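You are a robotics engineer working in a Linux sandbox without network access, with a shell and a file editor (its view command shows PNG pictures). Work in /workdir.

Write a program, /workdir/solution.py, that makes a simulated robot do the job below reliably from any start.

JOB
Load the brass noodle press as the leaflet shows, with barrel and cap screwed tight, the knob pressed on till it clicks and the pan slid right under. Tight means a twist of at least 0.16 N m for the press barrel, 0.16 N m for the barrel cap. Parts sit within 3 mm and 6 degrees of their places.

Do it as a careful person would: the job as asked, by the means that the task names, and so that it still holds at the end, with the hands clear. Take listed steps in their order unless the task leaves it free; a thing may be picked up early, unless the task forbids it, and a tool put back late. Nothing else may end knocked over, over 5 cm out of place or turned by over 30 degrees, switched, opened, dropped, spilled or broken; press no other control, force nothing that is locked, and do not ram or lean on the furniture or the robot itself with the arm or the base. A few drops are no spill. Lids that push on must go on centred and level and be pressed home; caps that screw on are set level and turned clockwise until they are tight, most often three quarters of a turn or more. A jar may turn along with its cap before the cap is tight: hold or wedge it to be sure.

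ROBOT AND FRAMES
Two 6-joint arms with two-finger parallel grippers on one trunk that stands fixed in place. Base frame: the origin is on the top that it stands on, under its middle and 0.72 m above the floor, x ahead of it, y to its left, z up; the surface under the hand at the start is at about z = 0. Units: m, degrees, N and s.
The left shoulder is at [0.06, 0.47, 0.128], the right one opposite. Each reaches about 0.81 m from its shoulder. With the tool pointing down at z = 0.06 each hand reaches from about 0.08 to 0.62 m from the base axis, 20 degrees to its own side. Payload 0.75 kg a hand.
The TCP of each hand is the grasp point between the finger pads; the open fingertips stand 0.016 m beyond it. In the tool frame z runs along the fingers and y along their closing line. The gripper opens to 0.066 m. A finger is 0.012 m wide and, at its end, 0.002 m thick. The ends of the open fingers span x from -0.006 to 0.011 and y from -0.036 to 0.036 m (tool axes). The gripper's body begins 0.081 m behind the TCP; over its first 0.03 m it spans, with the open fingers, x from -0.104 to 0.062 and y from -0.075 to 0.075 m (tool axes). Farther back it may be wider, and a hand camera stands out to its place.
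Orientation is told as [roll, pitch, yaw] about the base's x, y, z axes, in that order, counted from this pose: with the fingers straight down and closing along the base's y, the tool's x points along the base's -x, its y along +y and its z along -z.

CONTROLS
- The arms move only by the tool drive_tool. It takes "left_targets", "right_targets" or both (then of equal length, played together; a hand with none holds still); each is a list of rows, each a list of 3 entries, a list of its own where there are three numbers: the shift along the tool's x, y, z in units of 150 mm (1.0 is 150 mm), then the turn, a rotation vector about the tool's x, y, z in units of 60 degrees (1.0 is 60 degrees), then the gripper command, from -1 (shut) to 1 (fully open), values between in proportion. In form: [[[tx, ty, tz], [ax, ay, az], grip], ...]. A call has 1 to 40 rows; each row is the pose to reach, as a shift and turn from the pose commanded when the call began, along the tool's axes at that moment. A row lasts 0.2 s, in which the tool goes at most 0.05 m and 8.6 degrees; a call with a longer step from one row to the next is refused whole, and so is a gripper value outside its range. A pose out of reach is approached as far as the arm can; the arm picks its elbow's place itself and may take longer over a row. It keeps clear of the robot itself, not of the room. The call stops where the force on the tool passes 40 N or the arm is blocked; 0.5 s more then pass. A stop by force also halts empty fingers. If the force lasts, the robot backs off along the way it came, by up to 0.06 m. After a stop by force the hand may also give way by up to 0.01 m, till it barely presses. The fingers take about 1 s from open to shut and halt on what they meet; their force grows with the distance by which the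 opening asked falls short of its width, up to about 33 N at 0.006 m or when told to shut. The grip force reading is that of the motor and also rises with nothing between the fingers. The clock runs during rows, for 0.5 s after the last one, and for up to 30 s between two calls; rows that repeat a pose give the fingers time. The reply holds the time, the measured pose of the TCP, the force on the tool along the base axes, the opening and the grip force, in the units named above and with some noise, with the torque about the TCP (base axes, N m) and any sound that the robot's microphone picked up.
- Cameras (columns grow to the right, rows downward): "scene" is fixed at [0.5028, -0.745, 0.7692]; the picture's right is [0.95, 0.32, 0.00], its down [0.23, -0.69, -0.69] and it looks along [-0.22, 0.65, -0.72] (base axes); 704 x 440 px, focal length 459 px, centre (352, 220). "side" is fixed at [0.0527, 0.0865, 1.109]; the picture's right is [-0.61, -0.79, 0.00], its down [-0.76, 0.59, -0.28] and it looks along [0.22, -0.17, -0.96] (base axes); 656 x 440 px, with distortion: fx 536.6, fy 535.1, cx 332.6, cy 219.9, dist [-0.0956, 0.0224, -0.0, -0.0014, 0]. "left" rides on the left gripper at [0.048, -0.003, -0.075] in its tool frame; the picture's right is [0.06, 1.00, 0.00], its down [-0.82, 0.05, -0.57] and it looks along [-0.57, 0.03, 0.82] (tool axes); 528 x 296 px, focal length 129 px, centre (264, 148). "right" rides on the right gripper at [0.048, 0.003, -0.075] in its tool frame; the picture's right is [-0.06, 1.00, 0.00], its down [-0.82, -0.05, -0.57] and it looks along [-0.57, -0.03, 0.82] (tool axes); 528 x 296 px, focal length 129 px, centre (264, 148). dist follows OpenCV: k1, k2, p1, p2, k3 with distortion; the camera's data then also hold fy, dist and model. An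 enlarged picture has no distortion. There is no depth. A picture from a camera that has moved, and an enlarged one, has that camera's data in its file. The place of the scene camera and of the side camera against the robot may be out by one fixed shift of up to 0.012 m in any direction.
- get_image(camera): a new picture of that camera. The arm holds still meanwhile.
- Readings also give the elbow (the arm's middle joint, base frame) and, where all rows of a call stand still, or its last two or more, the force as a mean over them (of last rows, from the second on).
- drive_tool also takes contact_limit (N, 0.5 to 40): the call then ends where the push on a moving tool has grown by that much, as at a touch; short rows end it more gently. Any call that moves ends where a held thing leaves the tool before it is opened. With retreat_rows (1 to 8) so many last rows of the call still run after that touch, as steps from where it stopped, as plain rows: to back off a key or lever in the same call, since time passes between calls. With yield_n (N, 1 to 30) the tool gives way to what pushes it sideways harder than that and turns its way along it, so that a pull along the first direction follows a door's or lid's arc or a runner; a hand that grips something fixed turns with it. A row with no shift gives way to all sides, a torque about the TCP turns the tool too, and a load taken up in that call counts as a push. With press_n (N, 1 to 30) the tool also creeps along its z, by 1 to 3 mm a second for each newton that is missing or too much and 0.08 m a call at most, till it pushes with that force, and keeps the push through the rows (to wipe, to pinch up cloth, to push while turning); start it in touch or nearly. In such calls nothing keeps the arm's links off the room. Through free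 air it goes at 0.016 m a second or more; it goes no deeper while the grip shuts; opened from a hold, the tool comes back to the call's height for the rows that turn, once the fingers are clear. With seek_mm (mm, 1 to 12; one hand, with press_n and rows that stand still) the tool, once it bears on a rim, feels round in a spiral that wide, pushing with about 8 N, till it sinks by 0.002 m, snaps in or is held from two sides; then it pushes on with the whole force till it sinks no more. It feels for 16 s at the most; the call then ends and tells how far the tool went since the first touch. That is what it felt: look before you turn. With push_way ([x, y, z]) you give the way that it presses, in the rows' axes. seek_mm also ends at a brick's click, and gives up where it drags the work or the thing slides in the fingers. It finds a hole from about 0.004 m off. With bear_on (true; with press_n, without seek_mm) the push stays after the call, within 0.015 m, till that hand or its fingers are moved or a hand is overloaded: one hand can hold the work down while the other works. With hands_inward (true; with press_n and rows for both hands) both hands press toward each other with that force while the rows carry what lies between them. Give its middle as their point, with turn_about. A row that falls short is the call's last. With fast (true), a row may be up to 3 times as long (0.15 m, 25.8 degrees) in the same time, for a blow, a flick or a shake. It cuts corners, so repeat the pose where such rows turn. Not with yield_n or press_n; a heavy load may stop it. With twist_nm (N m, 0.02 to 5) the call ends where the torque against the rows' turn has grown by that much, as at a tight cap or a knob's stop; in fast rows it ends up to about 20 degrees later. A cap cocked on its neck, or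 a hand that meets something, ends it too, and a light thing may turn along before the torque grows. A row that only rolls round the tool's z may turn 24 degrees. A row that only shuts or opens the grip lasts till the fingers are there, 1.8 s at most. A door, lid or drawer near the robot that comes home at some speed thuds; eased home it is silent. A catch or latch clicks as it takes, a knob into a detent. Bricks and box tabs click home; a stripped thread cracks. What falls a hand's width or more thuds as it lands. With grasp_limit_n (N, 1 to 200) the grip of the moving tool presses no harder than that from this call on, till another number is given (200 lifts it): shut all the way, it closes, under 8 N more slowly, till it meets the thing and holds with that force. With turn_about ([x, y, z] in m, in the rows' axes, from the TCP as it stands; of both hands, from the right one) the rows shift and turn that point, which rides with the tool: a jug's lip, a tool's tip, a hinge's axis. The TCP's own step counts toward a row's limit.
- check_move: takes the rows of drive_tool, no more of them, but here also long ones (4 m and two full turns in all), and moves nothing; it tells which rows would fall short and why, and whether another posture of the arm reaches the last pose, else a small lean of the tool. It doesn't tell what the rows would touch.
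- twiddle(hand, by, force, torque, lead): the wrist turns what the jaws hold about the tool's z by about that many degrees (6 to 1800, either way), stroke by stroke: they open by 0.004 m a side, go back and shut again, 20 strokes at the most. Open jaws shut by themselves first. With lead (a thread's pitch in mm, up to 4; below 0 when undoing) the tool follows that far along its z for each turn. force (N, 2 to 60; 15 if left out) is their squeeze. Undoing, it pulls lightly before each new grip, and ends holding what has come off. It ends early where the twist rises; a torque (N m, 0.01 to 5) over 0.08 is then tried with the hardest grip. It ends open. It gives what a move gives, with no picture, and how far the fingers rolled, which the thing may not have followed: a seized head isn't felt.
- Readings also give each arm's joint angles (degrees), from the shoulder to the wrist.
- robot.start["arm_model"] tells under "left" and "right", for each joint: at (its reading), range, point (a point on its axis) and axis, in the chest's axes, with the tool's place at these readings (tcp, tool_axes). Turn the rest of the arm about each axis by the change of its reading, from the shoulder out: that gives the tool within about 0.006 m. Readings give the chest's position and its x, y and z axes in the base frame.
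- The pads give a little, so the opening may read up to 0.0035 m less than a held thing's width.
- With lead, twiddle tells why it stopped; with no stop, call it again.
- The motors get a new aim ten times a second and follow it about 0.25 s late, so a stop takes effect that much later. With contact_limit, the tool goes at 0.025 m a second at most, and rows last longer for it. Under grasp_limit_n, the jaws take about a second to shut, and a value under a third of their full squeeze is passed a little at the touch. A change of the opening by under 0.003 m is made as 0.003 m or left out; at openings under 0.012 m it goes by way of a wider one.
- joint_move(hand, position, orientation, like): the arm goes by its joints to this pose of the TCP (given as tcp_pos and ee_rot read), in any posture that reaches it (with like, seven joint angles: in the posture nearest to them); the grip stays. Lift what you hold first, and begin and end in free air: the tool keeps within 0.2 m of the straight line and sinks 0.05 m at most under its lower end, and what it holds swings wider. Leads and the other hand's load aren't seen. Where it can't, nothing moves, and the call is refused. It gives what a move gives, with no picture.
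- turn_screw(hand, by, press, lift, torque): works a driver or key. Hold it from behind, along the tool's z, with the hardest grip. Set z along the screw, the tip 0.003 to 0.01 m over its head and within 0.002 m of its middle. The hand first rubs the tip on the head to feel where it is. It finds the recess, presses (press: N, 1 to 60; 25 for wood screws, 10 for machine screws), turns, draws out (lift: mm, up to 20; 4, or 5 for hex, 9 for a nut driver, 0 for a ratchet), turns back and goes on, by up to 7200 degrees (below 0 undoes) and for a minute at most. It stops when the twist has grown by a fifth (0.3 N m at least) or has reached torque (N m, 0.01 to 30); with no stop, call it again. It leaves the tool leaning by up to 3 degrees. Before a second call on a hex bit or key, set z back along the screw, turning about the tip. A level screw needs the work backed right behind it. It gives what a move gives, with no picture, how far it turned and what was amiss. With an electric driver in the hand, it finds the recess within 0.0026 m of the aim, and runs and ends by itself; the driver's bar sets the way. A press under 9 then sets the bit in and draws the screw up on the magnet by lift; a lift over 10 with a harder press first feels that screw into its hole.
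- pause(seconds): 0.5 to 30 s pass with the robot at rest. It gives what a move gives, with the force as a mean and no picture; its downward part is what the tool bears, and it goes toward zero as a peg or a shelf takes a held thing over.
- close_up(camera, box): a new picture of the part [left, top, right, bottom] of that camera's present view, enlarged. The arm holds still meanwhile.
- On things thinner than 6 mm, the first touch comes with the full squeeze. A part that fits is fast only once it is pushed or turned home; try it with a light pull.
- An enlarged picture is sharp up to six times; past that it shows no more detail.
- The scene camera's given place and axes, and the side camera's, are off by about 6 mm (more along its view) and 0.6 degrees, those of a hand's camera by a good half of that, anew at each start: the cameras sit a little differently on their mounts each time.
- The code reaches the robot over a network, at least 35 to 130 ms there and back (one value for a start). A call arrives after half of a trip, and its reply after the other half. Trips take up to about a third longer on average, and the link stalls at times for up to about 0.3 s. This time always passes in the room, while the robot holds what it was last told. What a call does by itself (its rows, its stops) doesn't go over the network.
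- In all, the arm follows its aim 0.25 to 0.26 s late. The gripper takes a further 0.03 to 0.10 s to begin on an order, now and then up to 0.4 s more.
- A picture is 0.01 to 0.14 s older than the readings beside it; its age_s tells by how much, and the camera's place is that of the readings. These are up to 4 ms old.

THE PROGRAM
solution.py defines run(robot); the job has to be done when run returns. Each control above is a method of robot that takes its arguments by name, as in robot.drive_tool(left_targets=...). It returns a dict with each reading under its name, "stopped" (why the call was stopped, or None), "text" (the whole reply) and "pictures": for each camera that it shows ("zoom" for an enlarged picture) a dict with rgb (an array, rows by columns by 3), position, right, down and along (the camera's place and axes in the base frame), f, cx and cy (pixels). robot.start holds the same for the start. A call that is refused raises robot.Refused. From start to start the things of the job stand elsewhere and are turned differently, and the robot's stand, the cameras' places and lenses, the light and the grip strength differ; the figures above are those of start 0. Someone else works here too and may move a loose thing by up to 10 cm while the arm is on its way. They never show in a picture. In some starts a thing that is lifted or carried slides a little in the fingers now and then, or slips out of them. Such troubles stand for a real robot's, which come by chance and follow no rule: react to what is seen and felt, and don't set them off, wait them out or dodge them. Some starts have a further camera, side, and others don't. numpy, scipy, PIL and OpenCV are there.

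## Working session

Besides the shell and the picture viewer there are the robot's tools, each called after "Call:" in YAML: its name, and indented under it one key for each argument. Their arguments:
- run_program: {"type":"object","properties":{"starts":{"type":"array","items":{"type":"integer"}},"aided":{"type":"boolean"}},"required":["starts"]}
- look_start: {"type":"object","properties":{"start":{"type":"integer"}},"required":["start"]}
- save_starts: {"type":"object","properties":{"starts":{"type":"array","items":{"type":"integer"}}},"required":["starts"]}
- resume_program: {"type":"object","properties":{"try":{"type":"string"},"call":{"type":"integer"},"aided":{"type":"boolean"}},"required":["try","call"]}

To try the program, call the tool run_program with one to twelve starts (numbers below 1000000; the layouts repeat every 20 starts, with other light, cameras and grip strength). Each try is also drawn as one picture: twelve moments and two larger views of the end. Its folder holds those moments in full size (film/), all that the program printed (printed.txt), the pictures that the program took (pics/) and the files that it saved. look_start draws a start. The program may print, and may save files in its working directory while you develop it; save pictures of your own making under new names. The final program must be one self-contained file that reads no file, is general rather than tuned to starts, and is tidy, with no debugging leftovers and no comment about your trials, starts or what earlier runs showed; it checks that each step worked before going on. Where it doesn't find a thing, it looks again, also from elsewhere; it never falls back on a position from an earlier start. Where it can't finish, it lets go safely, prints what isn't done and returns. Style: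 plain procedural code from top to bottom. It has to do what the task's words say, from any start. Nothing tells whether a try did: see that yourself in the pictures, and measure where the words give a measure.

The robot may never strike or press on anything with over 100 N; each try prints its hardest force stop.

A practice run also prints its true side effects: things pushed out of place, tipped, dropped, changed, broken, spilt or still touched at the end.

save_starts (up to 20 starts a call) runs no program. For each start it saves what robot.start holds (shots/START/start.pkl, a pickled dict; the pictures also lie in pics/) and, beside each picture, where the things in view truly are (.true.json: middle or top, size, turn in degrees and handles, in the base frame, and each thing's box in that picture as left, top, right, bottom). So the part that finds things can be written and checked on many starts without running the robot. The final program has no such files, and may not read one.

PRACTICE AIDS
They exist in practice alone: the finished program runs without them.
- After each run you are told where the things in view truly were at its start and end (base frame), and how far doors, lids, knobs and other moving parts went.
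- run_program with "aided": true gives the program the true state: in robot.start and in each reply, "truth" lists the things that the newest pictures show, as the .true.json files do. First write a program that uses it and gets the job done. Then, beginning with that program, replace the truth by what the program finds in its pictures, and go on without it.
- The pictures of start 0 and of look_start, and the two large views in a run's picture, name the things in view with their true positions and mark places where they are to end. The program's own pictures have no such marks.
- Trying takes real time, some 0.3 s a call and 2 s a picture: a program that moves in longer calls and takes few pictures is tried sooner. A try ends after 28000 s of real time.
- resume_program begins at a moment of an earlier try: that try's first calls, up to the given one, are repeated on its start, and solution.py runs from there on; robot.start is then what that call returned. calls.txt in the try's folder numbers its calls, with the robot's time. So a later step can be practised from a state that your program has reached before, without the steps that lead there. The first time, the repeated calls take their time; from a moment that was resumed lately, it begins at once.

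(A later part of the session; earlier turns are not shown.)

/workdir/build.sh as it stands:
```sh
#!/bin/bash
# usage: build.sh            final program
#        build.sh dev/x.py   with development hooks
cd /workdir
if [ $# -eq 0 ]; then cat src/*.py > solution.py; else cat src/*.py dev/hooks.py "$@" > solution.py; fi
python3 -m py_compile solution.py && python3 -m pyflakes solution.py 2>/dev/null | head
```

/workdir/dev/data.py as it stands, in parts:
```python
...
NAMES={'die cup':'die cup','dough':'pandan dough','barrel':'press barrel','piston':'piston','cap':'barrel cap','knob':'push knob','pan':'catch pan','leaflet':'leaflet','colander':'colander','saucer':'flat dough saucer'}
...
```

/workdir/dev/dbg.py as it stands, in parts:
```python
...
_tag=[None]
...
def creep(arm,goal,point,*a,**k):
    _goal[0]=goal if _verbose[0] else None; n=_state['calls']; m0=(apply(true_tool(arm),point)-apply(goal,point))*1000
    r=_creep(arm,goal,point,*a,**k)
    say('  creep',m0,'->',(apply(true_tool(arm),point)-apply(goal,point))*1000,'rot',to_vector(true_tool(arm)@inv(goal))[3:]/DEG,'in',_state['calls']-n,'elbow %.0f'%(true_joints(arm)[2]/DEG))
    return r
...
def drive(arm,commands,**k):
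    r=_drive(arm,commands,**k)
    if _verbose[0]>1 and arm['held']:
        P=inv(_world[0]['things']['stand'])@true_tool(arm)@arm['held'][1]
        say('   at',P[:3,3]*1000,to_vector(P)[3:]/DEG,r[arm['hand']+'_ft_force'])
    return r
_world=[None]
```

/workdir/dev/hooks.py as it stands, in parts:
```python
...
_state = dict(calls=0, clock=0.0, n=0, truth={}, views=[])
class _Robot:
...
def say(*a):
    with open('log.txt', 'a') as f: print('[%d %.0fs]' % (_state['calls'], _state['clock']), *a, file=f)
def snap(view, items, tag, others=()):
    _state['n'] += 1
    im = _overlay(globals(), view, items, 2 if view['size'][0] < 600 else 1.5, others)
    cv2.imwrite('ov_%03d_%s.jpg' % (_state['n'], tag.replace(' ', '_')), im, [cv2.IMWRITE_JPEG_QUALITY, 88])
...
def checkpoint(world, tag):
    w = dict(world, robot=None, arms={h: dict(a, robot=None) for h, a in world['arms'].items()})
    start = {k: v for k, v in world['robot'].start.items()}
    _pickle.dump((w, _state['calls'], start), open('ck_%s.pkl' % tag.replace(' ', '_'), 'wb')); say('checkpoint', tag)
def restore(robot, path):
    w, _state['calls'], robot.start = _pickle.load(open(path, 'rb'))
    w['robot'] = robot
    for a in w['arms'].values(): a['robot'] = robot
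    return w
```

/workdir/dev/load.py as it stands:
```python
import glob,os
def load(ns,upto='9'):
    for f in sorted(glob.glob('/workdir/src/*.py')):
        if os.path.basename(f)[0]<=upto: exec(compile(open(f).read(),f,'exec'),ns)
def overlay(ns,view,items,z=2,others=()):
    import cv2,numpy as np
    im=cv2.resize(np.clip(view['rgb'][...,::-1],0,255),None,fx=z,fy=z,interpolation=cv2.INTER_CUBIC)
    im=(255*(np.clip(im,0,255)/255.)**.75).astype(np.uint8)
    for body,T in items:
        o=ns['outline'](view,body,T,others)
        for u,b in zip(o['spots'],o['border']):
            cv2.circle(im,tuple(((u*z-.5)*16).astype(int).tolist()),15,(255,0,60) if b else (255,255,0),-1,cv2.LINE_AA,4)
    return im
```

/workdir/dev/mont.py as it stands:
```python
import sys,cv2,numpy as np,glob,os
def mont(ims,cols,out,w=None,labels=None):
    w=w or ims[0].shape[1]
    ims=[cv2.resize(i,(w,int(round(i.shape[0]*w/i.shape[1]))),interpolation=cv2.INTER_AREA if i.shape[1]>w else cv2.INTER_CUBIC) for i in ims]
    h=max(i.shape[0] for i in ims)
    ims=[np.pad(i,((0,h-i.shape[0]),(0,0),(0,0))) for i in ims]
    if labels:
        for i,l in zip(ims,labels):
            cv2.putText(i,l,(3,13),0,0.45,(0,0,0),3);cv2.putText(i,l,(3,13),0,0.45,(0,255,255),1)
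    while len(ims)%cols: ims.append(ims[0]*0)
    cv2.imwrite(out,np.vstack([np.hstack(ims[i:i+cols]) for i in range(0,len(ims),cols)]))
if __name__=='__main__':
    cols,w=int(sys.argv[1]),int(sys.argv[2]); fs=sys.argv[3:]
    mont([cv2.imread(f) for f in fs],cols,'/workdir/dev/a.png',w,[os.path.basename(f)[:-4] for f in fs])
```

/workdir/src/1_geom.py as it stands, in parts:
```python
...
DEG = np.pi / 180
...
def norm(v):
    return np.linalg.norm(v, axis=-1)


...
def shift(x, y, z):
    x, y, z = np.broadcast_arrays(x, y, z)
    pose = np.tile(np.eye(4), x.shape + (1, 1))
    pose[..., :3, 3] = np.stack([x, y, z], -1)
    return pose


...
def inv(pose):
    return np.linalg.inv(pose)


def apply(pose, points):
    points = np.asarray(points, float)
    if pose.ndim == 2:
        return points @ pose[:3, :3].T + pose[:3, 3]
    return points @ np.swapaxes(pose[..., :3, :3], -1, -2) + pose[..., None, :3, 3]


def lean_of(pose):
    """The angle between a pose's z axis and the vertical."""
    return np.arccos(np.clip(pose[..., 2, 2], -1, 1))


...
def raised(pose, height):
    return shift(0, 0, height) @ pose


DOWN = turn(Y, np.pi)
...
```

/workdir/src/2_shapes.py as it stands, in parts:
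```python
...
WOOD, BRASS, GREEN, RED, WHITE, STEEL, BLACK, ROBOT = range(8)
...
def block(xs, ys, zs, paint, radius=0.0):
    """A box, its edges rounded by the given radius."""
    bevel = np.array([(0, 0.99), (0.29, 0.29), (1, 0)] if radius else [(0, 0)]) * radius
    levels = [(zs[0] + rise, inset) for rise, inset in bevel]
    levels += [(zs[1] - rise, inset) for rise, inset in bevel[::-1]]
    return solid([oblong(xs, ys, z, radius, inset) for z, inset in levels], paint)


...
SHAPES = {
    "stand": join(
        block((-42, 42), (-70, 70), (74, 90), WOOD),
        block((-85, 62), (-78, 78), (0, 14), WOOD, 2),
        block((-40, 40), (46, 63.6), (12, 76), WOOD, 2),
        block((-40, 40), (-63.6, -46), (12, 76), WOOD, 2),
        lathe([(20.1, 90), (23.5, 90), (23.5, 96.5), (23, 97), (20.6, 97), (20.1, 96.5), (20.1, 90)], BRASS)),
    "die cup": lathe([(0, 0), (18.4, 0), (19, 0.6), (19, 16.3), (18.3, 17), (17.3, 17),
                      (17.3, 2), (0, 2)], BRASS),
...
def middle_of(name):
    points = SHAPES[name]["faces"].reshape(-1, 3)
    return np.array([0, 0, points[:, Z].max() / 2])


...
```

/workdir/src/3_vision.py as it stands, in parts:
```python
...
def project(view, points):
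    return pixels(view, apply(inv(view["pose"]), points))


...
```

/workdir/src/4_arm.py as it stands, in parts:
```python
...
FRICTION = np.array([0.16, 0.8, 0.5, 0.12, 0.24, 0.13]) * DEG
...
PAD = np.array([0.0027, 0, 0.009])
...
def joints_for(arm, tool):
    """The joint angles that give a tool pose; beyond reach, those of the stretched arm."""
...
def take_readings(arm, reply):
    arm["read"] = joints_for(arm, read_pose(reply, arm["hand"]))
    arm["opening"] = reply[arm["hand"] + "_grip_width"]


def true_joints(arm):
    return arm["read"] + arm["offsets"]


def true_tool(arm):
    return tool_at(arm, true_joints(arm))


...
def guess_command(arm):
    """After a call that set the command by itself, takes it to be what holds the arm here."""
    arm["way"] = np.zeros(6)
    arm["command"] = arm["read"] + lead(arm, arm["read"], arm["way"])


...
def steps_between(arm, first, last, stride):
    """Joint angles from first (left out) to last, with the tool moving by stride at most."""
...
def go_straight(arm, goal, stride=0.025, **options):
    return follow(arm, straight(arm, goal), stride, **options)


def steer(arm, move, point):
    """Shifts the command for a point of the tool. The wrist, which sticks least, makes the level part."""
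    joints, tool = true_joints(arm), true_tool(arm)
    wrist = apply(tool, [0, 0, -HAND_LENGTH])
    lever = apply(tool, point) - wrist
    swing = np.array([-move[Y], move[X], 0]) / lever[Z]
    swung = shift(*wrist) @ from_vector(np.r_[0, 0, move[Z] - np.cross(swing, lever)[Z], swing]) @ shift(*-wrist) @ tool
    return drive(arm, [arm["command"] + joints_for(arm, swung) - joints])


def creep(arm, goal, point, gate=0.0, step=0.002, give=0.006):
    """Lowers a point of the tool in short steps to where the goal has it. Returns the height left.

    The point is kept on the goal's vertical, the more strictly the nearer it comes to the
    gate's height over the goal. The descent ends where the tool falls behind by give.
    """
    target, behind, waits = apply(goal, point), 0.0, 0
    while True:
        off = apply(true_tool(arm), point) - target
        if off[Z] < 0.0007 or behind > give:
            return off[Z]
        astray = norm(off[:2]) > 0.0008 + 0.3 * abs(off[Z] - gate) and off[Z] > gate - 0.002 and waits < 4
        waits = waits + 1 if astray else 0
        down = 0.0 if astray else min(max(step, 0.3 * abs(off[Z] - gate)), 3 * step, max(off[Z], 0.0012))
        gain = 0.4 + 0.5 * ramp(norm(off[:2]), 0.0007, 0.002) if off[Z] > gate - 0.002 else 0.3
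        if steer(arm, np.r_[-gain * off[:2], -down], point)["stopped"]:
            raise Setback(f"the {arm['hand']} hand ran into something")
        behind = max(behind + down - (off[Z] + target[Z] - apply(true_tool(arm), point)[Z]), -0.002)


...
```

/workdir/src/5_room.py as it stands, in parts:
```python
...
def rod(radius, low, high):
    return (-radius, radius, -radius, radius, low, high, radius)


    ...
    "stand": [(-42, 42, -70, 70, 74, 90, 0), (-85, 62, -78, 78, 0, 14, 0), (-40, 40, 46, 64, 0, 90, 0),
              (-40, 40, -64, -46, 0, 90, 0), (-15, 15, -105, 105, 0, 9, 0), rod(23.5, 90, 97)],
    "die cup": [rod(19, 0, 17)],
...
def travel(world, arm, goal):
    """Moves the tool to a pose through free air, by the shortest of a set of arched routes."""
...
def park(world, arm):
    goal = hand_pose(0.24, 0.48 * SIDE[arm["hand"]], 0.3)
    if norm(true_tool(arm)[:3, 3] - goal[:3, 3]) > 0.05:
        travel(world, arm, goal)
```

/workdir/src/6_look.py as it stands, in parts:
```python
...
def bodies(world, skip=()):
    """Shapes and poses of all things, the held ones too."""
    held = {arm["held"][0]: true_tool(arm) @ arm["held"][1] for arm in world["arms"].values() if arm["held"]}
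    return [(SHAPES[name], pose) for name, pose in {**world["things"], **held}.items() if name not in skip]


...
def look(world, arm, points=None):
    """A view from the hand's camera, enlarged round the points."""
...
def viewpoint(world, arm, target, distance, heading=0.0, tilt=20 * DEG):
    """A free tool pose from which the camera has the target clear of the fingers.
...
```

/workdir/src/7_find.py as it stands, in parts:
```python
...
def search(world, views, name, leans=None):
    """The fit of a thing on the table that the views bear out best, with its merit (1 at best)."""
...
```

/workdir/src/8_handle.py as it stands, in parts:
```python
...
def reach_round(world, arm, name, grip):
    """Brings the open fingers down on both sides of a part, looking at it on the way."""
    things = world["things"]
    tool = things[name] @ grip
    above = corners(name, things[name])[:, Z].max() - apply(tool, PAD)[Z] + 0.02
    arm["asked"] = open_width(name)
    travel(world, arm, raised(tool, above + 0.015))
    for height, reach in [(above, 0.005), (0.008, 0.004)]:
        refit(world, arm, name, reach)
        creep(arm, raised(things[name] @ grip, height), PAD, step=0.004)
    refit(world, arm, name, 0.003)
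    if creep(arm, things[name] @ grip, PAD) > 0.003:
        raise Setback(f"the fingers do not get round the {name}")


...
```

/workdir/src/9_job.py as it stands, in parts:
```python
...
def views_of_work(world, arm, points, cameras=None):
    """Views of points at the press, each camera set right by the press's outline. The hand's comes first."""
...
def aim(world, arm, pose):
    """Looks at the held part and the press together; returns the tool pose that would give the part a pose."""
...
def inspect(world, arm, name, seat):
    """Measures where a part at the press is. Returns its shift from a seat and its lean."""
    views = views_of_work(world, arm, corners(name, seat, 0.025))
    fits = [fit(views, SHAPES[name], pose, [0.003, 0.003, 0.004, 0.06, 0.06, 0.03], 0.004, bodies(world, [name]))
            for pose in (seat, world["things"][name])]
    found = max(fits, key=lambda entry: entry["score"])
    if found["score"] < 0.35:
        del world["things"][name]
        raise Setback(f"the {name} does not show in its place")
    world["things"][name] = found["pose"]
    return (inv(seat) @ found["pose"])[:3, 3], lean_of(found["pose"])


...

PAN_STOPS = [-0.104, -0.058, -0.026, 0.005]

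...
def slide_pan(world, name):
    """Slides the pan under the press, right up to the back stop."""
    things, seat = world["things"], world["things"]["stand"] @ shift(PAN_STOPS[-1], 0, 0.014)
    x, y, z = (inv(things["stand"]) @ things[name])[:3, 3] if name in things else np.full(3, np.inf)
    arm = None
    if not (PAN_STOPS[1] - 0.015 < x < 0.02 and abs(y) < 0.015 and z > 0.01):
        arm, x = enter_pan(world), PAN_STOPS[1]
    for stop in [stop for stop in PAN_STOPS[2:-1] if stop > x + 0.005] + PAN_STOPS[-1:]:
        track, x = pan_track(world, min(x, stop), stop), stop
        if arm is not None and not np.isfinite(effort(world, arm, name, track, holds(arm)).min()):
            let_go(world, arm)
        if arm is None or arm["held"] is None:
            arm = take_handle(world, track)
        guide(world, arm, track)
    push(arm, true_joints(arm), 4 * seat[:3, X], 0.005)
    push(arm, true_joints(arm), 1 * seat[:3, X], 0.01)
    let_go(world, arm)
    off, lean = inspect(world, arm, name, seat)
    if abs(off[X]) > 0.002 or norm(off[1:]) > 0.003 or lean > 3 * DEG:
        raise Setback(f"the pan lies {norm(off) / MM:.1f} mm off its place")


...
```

```bash
cd /workdir && ls runs/; ls runs/001*/ runs/001*/pics | head -60; ls start0 start0/pics; cat start0/pics/000_scene.true.json 2>/dev/null | head -50
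```

```text
002_start0
003_start2
004_start2
005_start12
005_start2
006_start2
007_start0
007_start1
007_start2
007_start3
007_start4
007_start5
007_start6
007_start7
007_start8
007_start9
008_start10
008_start11
008_start12
008_start13
008_start14
008_start15
008_start16
008_start17
008_start18
008_start19
009_start2
010_start2
011_start20
011_start21
011_start23
011_start24
011_start25
011_start26
011_start27
011_start28
011_start29
011_start30
012_start31
012_start32
012_start33
012_start34
012_start35
012_start36
012_start37
012_start38
012_start39
013_start2
014_start2
015_start2
016_start2
017_start2
018_start2
019_start2
020_start2
021_start2
022_start2
023_start2
024_start2
025_start2
026_start2
027_start2
028_start2
029_start2
030_start2
031_start2
start0:
pics

start0/pics:
000_left.json
000_left.png
000_right.json
000_right.png
000_scene.json
000_scene.png
000_side.json
000_side.pngls: cannot access 'runs/001*/': No such file or directory
ls: cannot access 'runs/001*/pics': No such file or directory
```

View /workdir/runs/031_start2/film.png

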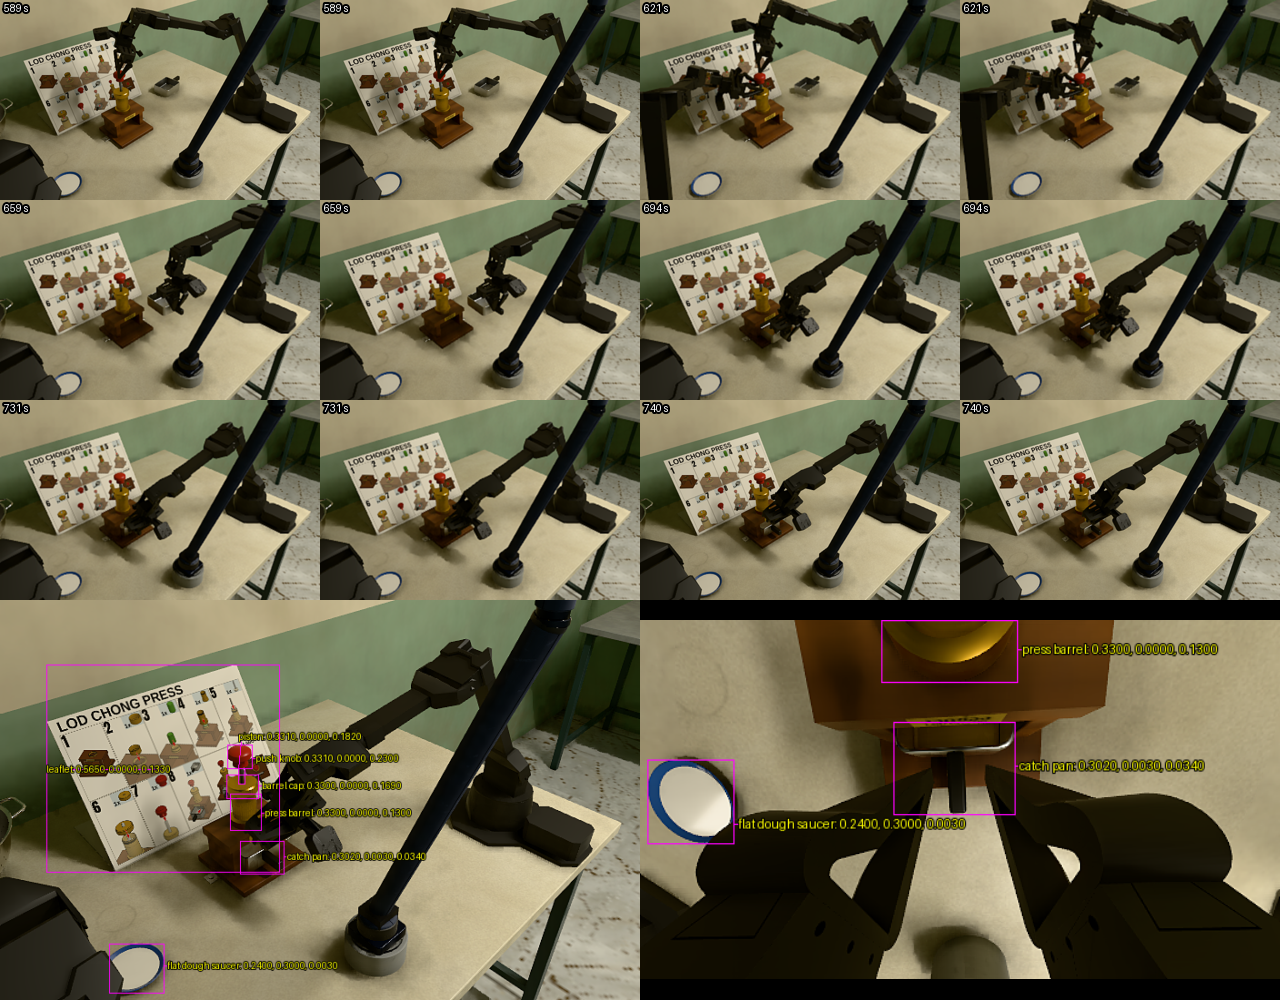

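```bash
cd /workdir && tail -3 runs/031*/calls.txt | cut -c1-200 && cat > dev/exp16.py <<'EOF'
def run(robot):
    robot=_Robot(robot); now=robot.start; world=restore(robot,'/workdir/runs/030_start2/ck_knob.pkl'); _world[0]=world
    for a in world['arms'].values(): take_readings(a,now); guess_command(a); a['asked']=a['opening']
    S=world['things']['stand']
    world['things']['pan']=S@shift(-0.004,0,0.014)
    R=world['arms']['right']; L=world['arms']['left']
    go_straight(R,true_tool(R)@shift(0,0,-0.05),0.01)
    park(world,R)
    for arm,hs in [(L,[(-45,55),(-60,45),(-80,30)]),(R,[(45,55),(70,40)])]:
        for h,t in hs:
            try: travel(world,arm,viewpoint(world,arm,apply(S,[0.055,0,0.03]),0.2,h*DEG,t*DEG))
            except Setback as e: say(e); continue
            v=look(world,arm,apply(S,[(x,y,z) for x in (0.02,0.08) for y in (-0.07,0.07) for z in (0,0.06)]))
            snap(v,[],'back'); 
            v=views_of_work(world,arm,apply(S,[(x,y,z) for x in (-0.1,0.08) for y in (-0.07,0.07) for z in (0,0.09)]),[])[0]
            snap(v,[(SHAPES['pan'],world['things']['pan'])],'pan',bodies(world,['pan']))
        park(world,arm)
EOF
./build.sh dev/dbg.py dev/exp16.py
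```

```text
796 739.6 s close_up
797 739.8 s close_up
798 740.1 s close_up
```

Call:
resume_program:
  try: "031_start2"
  call: 798

```text
start 2: the program ran to its end; ended at 772 s after 19 calls; force stops 0; side effects: none; picture: runs/032_start2/film.png
truly, at the start (base frame, m): die cup middle [0.16, 0.015, 0.009], turned -82.0 degrees; pandan dough middle [0.336, 0.281, 0.023], turned 105.0 degrees; piston middle [0.132, -0.195, 0.044], turned 1.0 degrees; catch pan middle [0.414, -0.344, 0.02], turned 8.0 degrees; press barrel middle [0.321, 0.177, 0.026], turned 78.0 degrees; barrel cap middle [0.217, -0.149, 0.009], turned -159.0 degrees; push knob middle [0.334, -0.193, 0.016], turned 24.0 degrees; leaflet middle [0.565, 0.0, 0.133], turned -91.0 degrees; flat dough saucer middle [0.24, 0.3, 0.003], turned -90.0 degrees
truly, at the end (base frame, m): piston middle [0.331, 0.0, 0.182], turned -12.0 degrees; catch pan middle [0.302, 0.003, 0.034], turned -90.0 degrees; press barrel middle [0.33, 0.0, 0.13], turned 150.0 degrees; barrel cap middle [0.33, 0.0, 0.169], turned 125.0 degrees; push knob middle [0.331, 0.0, 0.23], turned 71.0 degrees; flat dough saucer middle [0.24, 0.3, 0.003], turned -90.0 degrees
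```

```bash
cd /workdir && cat runs/032*/log.txt; ls runs/032*/ov*; python3 dev/mont.py 2 800 runs/032*/ov*back*
```

```text
runs/032_start2/ov_001_back.jpg
runs/032_start2/ov_002_pan.jpg
runs/032_start2/ov_003_back.jpg
runs/032_start2/ov_004_pan.jpg
runs/032_start2/ov_005_back.jpg
runs/032_start2/ov_006_pan.jpg
runs/032_start2/ov_007_back.jpg
runs/032_start2/ov_008_pan.jpg
runs/032_start2/ov_009_back.jpg
runs/032_start2/ov_010_pan.jpgcat: 'runs/032*/log.txt': No such file or directory
```

View /workdir/dev/a.png

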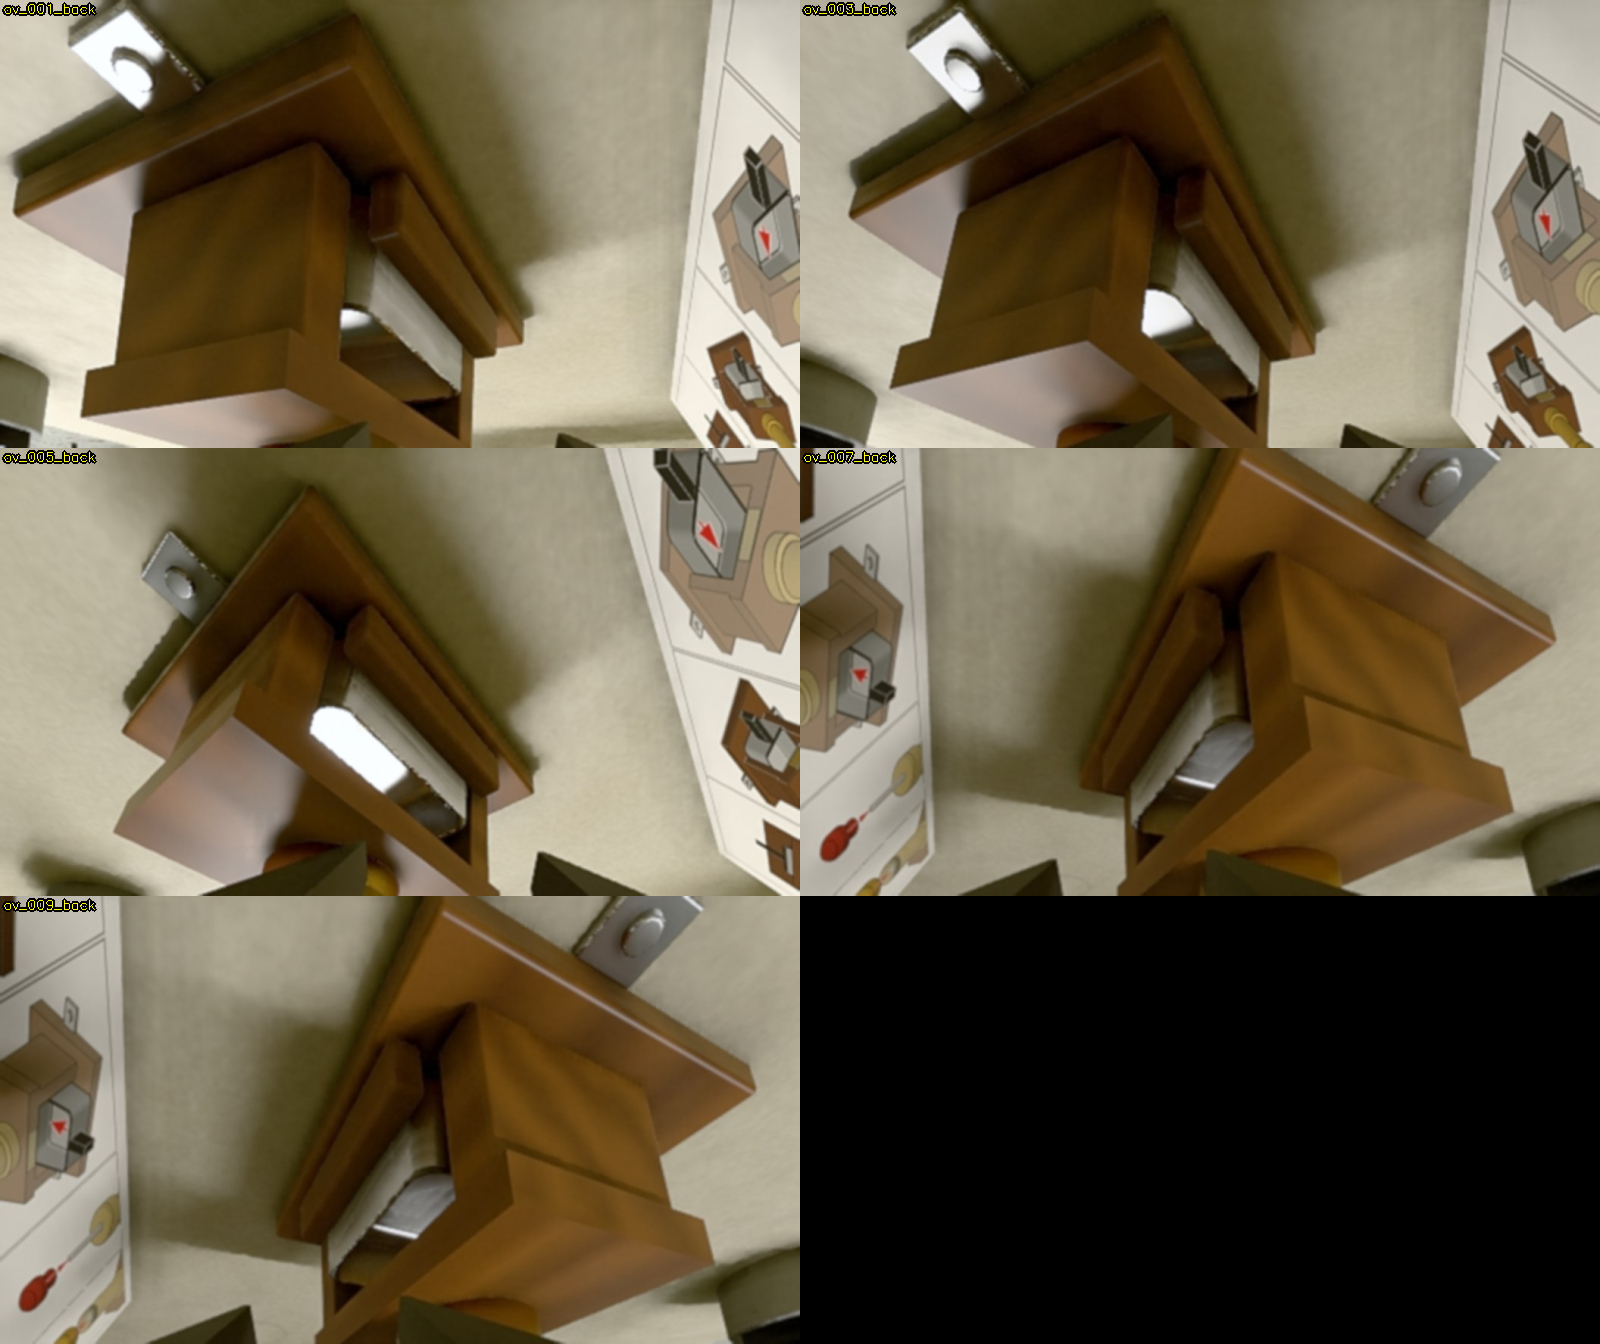

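```bash
cd /workdir && sed -i 's/^            snap(v,\[(SHAPES\[.pan.\].*$/            V.append(slim(v))/; s/^    S=world/    V=[]; S=world/' dev/exp16.py && cat >> dev/exp16.py <<'EOF'
    _pickle.dump((V,S,world['things']),open('views.pkl','wb'))
EOF
./build.sh dev/dbg.py dev/exp16.py
```

```text
(no output)
```

Call:
resume_program:
  try: "031_start2"
  call: 798

```text
start 2: the program ran to its end; ended at 772 s after 19 calls; force stops 0; side effects: none; picture: runs/033_start2/film.png
truly, at the start (base frame, m): die cup middle [0.16, 0.015, 0.009], turned -82.0 degrees; pandan dough middle [0.336, 0.281, 0.023], turned 105.0 degrees; piston middle [0.132, -0.195, 0.044], turned 1.0 degrees; catch pan middle [0.414, -0.344, 0.02], turned 8.0 degrees; press barrel middle [0.321, 0.177, 0.026], turned 78.0 degrees; barrel cap middle [0.217, -0.149, 0.009], turned -159.0 degrees; push knob middle [0.334, -0.193, 0.016], turned 24.0 degrees; leaflet middle [0.565, 0.0, 0.133], turned -91.0 degrees; flat dough saucer middle [0.24, 0.3, 0.003], turned -90.0 degrees
truly, at the end (base frame, m): piston middle [0.331, 0.0, 0.182], turned -12.0 degrees; catch pan middle [0.302, 0.003, 0.034], turned -90.0 degrees; press barrel middle [0.33, 0.0, 0.13], turned 150.0 degrees; barrel cap middle [0.33, 0.0, 0.169], turned 125.0 degrees; push knob middle [0.331, 0.0, 0.23], turned 71.0 degrees; flat dough saucer middle [0.24, 0.3, 0.003], turned -90.0 degrees
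```

```bash
cd /workdir && cat > dev/an11.py <<'EOF'
from data import *
V,S,things=pickle.load(open('/workdir/runs/033_start2/views.pkl','rb'))
V=[dict(v,rgb=v['rgb'].astype(np.float32)) for v in V]
stop=block((51,60),(-50,50),(12,34),WOOD,2)
pan=S@shift(-0.004,0.003,0.014)
fs=[]
for k,v in enumerate(V):
    im=overlay(globals(),v,[(SHAPES['pan'],pan),(stop,S)],3,[(SHAPES['stand'],S)])
    c=project(v,apply(S,[0.05,0,0.03]))*3; x,y=int(c[0]),int(c[1])
    im=im[max(y-220,0):y+220,max(x-260,0):x+260]
    cv2.imwrite(f'/workdir/dev/o{k}.png',im); fs.append(f'/workdir/dev/o{k}.png')
EOF
cd dev && python3 an11.py && cd .. && python3 dev/mont.py 3 560 dev/o[0-4].png
```

```text
(no output)
```

View /workdir/dev/a.png

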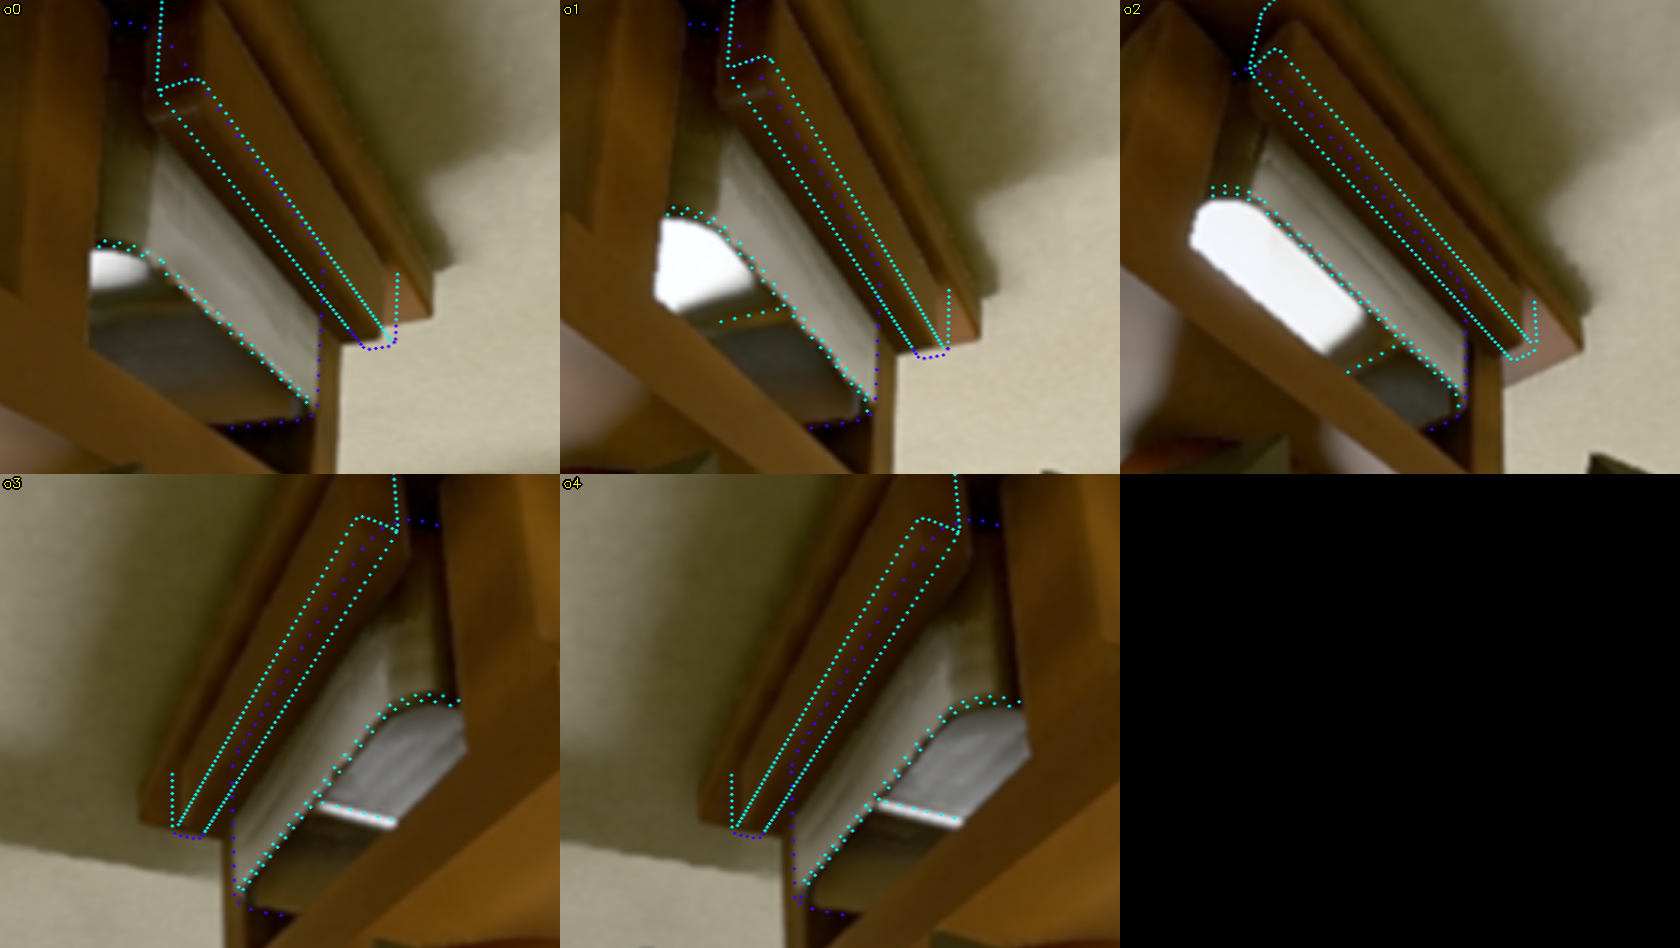

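```bash
cd /workdir && cat > dev/an11.py <<'EOF'
from data import *
V,S,things=pickle.load(open('/workdir/runs/033_start2/views.pkl','rb'))
V=[dict(v,rgb=v['rgb'].astype(np.float32)) for v in V]
stop=block((50.5,58.5),(-46,46),(12,34),WOOD,2)
pan=S@shift(-0.004,0.003,0.014)
fs=[]
for k,v in enumerate(V):
    v['rgb']=255*(v['rgb']/255).clip(0,1)**0.7
    im=overlay(globals(),v,[(stop,S)],3,[(SHAPES['stand'],S)])
    c=project(v,apply(S,[0.05,0,0.03]))*3; x,y=int(c[0]),int(c[1])
    im=im[max(y-260,0):y+220,max(x-260,0):x+260]
    cv2.imwrite(f'/workdir/dev/o{k}.png',im); fs.append(f'/workdir/dev/o{k}.png')
EOF
cd dev && python3 an11.py && cd .. && python3 dev/mont.py 2 700 dev/o[0234].png
```

```text
(no output)
```

View /workdir/dev/a.png

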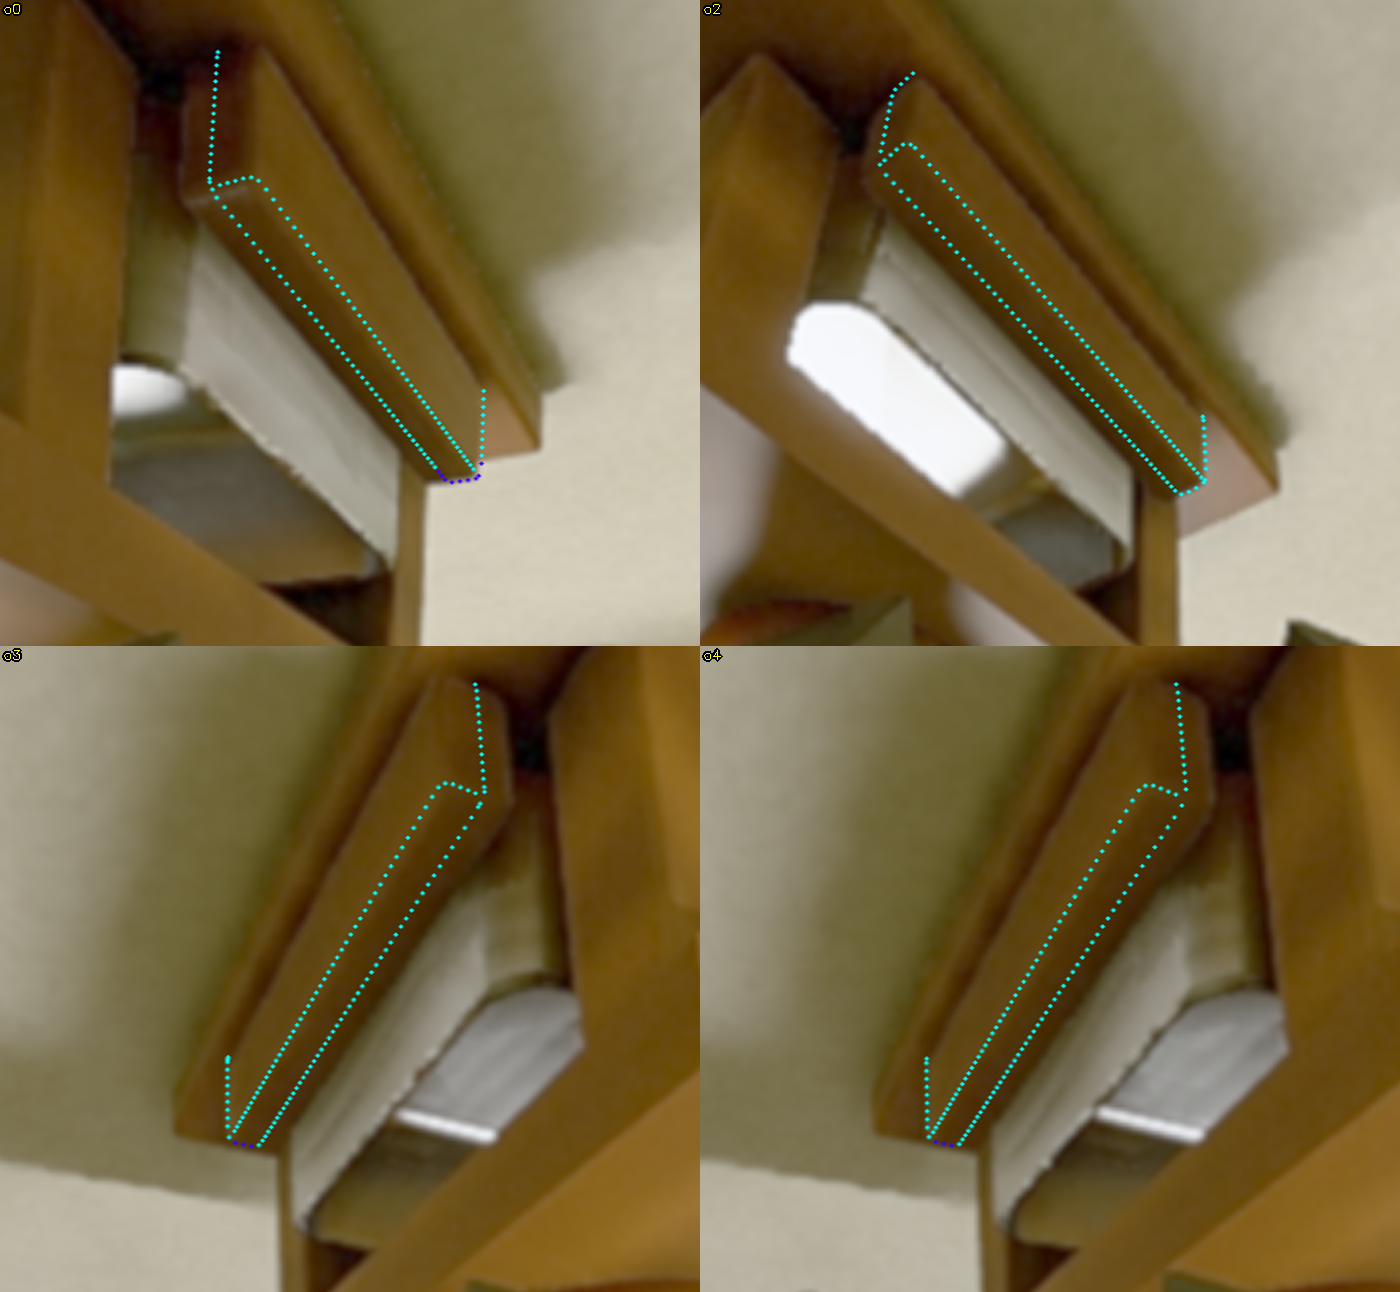

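```bash
cd /workdir && df -h /workdir | tail -1 && du -sh runs && python3 - <<'EOF'
import re
def sub(path,a,b,n=1):
    s=open(path).read(); assert s.count(a)>=1,(path,a); open(path,'w').write(s.replace(a,b) if n==0 else s.replace(a,b,n))
sub('src/2_shapes.py','''        block((-40, 40), (-63.6, -46), (12, 76), WOOD, 2),
''','''        block((-40, 40), (-63.6, -46), (12, 76), WOOD, 2),
        block((46.5, 58.5), (-46, 46), (12, 34), WOOD, 2),
''')
sub('src/4_arm.py','''    target, behind, waits = apply(goal, point), 0.0, 0
    while True:
''','''    target, behind, waits = apply(goal, point), 0.0, 0
    sinking = (joints_for(arm, raised(true_tool(arm), -0.005)) - true_joints(arm)) * [0, 1, 1, 0, 0, 0]
    way = np.where(abs(sinking) > 0.1 * DEG, np.sign(sinking), arm["way"])
    arm["pending"] = 0.6 * FRICTION * (way - arm["way"])
    arm["way"] = way
    while True:
''')
EOF
grep -n "pending" src/*.py
```

```text
/dev/vda        252G  3.2G   78G   4% /
1.5G	runs
src/4_arm.py:190:    arm["pending"] = 0.6 * FRICTION * (way - arm["way"])
```

```bash
cd /workdir && cat > dev/ed.py <<'EOF'
def sub(path,a,b,n=1):
    path='/workdir/src/'+path if not path.startswith('/') else path
    s=open(path).read(); assert s.count(a)>=1,(path,a)
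    assert n==0 or s.count(a)==1,('not unique',path,a)
    open(path,'w').write(s.replace(a,b))
def redef(path,name,text):
    import re
    path='/workdir/src/'+path
    s=open(path).read()
    m=re.search(r'^def %s\(.*?(?=^\S|\Z)'%name,s,re.S|re.M)
    m=re.compile(r'^def %s\(.*?\n(?=\n\n\S|\Z)'%name,re.S|re.M).search(s); assert m,name
    new=text.strip('\n')+'\n' if text.strip() else ''
    s=s[:m.start()]+new+(s[m.end():] if new else s[m.end():].lstrip('\n'))
    open(path,'w').write(s)
EOF
cd dev && python3 - <<'EOF'
from ed import *
sub('4_arm.py','''    sinking = (joints_for(arm, raised(true_tool(arm), -0.005)) - true_joints(arm)) * [0, 1, 1, 0, 0, 0]
    way = np.where(abs(sinking) > 0.1 * DEG, np.sign(sinking), arm["way"])
    arm["pending"] = 0.6 * FRICTION * (way - arm["way"])
    arm["way"] = way
''','')
sub('4_arm.py','''    return drive(arm, [arm["command"] + joints_for(arm, swung) - joints])
''','''    step, before = joints_for(arm, swung) - joints, arm["way"]
    arm["way"] = np.where((abs(step) > 0.1 * DEG) & [0, 1, 1, 0, 0, 0] & (move[Z] < 0), np.sign(step), before)
    return drive(arm, [arm["command"] + step + 0.6 * FRICTION * (arm["way"] - before)])
''')
sub('8_handle.py','creep(arm, raised(things[name] @ grip, height), PAD, step=0.004)','creep(arm, raised(things[name] @ grip, height), PAD, step=0.004, give=0.012)')
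sub('5_room.py','(-15, 15, -105, 105, 0, 9, 0), rod(23.5, 90, 97)]','(-15, 15, -105, 105, 0, 9, 0), rod(23.5, 90, 97)]')
sub('9_job.py','PAN_STOPS = [-0.104, -0.058, -0.026, 0.005]','PAN_STOPS = [-0.104, -0.058, -0.026, -0.0037]')
redef('9_job.py','guide','''
def guide(world, arm, track, play=0.002):
    """Leads the held pan through poses, keeping it within play of them. Tells whether it got through."""
    grip = inv(track[0]) @ aim(world, arm, track[0])
    error = track[0] @ grip @ arm["held"][1] @ inv(track[0])
    for pose in track:
        goal = error @ pose @ inv(arm["held"][1])
        for _ in range(5):
            short = joints_for(arm, goal) - true_joints(arm)
            drive(arm, steps_between(arm, arm["command"], arm["command"] + 0.8 * short, 0.02))
            off = (inv(error @ pose) @ true_tool(arm) @ arm["held"][1])[:3, 3]
            if off[X] > -0.002 and abs(off[Y]) < play:
                break
        if off[X] < -0.004:
            push(arm, true_joints(arm), np.zeros(3))
            return False
    return True
''')
sub('9_job.py','''    grip = inv(track[0]) @ aim(world, arm, track[0])
    error = track[0] @ grip @ arm["held"][1] @ inv(track[0])
''','''    error = aim(world, arm, track[0]) @ arm["held"][1] @ inv(track[0])
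''')
sub('9_job.py','''    push(arm, true_joints(arm), 4 * seat[:3, X], 0.005)
    push(arm, true_joints(arm), 1 * seat[:3, X], 0.01)
''','''    guide(world, arm, [seat @ shift(0.002, 0, 0)], 0.0008)
''')
sub('9_job.py','''    if abs(off[X]) > 0.002 or norm(off[1:]) > 0.003 or lean > 3 * DEG:''','''    if norm(off) > 0.0022 or lean > 3 * DEG:''')
sub('9_job.py','''    fits = [fit(views, SHAPES[name], pose, [0.003, 0.003, 0.004, 0.06, 0.06, 0.03], 0.004, bodies(world, [name]))
            for pose in (seat, world["things"][name])]
''','''    spread = [0.003, 0.003, 0.0005, 0.003, 0.003, 0.03] if name == "pan" else [0.003, 0.003, 0.004, 0.06, 0.06, 0.03]
    fits = [fit(views, SHAPES[name], pose, spread, 0.004, bodies(world, [name])) for pose in (seat, world["things"][name])]
''')
EOF
cat > /workdir/dev/whole.py <<'EOF'
# ---- whole-run harness
import builtins as _bi, collections as _col, traceback as _tb
from data import NAMES as _NAMES
_ring=_col.deque(maxlen=10)
_fit2=fit
def fit(views,body,pose,spread,reach,others=(),pivot=None):
    f=_fit2(views,body,pose,spread,reach,others,pivot)
    name=[n for n in SHAPES if SHAPES[n] is body]
    _ring.append((views[:3],body,f['pose'],others,'%d_%s_%02d'%(_state['calls'],name[0] if name else 'work',100*f['score'])))
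    return f
def _dump():
    for views,body,pose,others,tag in list(_ring):
        if 'work' in tag and len(views)==1 and len(body['faces'])>600 and _ring[-1][4]!=tag and not tag.startswith(str(_state['calls']-2)): continue
        for v in views: snap(v,[(body,pose)],tag,others)
    _ring.clear()
def print(*a,**k):
    _bi.print(*a,**k)
    if 'file' not in k:
        say('PRINT',*a)
        if 'loaded' not in str(a): _dump()
def _truth(name):
    t=_state['truth'].get(_NAMES[name]); return t and (t['centre'],t.get('tilt'),t.get('yaw'))
_fit_part=fit_part
def fit_part(world,name,actions):
    if name in world['fitted']: return
    _world[0]=world; _tag[0]=_TAG
    say('=====',name,'cpu %.0f'%_time.process_time())
    _fit_part(world,name,actions)
    say('DONE',name,'truth',_truth(name)); checkpoint(world,name)
_inspect=inspect
def inspect(world,arm,name,seat):
    r=_inspect(world,arm,name,seat); say('INSPECT',name,r[0]*1000,'%.1f'%(r[1]/DEG),'truth',_truth(name)); return r
_grasp=grasp
def grasp(world,arm,name):
    P=world['things'][name]; m=middle_of(name) if name!='pan' else [-0.024,0,0.02]
    try: _grasp(world,arm,name)
    finally: say('GRASP',name,arm['hand'],'opening %.1f'%(arm['opening']*1000),'est',(inv(world['things']['stand'])@P@shift(*m))[:3,3]*1000,'truth',_truth(name),'tilt %.0f'%(lean_of(true_tool(arm)@DOWN)/DEG))
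_roll=roll; _tw=[]
def roll(arm,angle):
    t=_roll(arm,angle)
    if arm['asked']==0: _tw.append((angle,t))
    elif _tw: say('  stroke %.0f deg, twist max %.2f last'%(sum(a for a,_ in _tw)/DEG,max(t for _,t in _tw)),np.array([t for _,t in _tw[-5:]])); _tw.clear()
    return t
_push=push
def push(arm,joints,force,*a):
    r=_push(arm,joints,force,*a); say('  push',force,'read',r[arm['hand']+'_ft_force'],r.get('heard')); return r
_survey=survey; _gb=get_bearings; _nw=new_world
def survey(world,names):
    if _RESUME and len(names)>5: return
    _tag[0]=0; _survey(world,names); _tag[0]=_TAG
    say('SURVEY',{n:(np.round(apply(world['things'][n],middle_of(n))*1000).tolist(),round(lean_of(world['things'][n])/DEG)) if n in world['things'] else None for n in names},'stand',world['things']['stand'][:2,3]*1000)
    if len(names)>5: checkpoint(world,'survey')
def get_bearings(world):
    if not _RESUME: _gb(world); checkpoint(world,'bearings')
def new_world(robot):
    return restore(robot,_RESUME) if _RESUME else _nw(robot)
_RESUME=None; _TAG=1
_run=run
def run(robot):
    try: _run(_Robot(robot))
    except Exception:
        say(_tb.format_exc()); _dump(); raise
    say('END cpu %.0f'%_time.process_time())
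EOF
cd /workdir && sed -i 's/^from data import NAMES as _NAMES/_NAMES={"die cup":"die cup","dough":"pandan dough","barrel":"press barrel","piston":"piston","cap":"barrel cap","knob":"push knob","pan":"catch pan"}/' dev/whole.py && ./build.sh dev/dbg.py dev/whole.py
```

```text
(no output)
```

Call:
run_program:
  starts: [42]
  aided: true

```text
start 42: the program ran to its end; ended at 914 s after 1030 calls; force stops 0; side effects: none; picture: runs/034_start42/film.png
truly, at the start (base frame, m): die cup middle [0.16, 0.015, 0.009], turned -82.0 degrees; pandan dough middle [0.336, 0.281, 0.023], turned 105.0 degrees; piston middle [0.132, -0.195, 0.044], turned 1.0 degrees; catch pan middle [0.414, -0.344, 0.02], turned 8.0 degrees; press barrel middle [0.321, 0.177, 0.026], turned 78.0 degrees; barrel cap middle [0.217, -0.149, 0.009], turned -159.0 degrees; push knob middle [0.334, -0.193, 0.016], turned 24.0 degrees; leaflet middle [0.565, 0.0, 0.133], turned -91.0 degrees; flat dough saucer middle [0.24, 0.3, 0.003], turned -90.0 degrees
truly, at the end (base frame, m): die cup middle [0.33, 0.0, 0.099], turned -92.0 degrees; pandan dough middle [0.331, 0.0, 0.116], turned 90.0 degrees; piston middle [0.33, 0.0, 0.182], turned -15.0 degrees; catch pan middle [0.302, 0.001, 0.034], turned -90.0 degrees; press barrel middle [0.33, 0.0, 0.13], turned 60.0 degrees; barrel cap middle [0.33, 0.0, 0.169], turned 167.0 degrees; push knob middle [0.33, 0.0, 0.23], turned 69.0 degrees; flat dough saucer middle [0.24, 0.3, 0.003], turned -90.0 degrees
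Trying again: the dough is not where it was.
Trying again: the pan jams between the legs.
Trying again: the pan jams between the legs.
Trying again: the pan lies 2.4 mm off its place.
The press is loaded.
```

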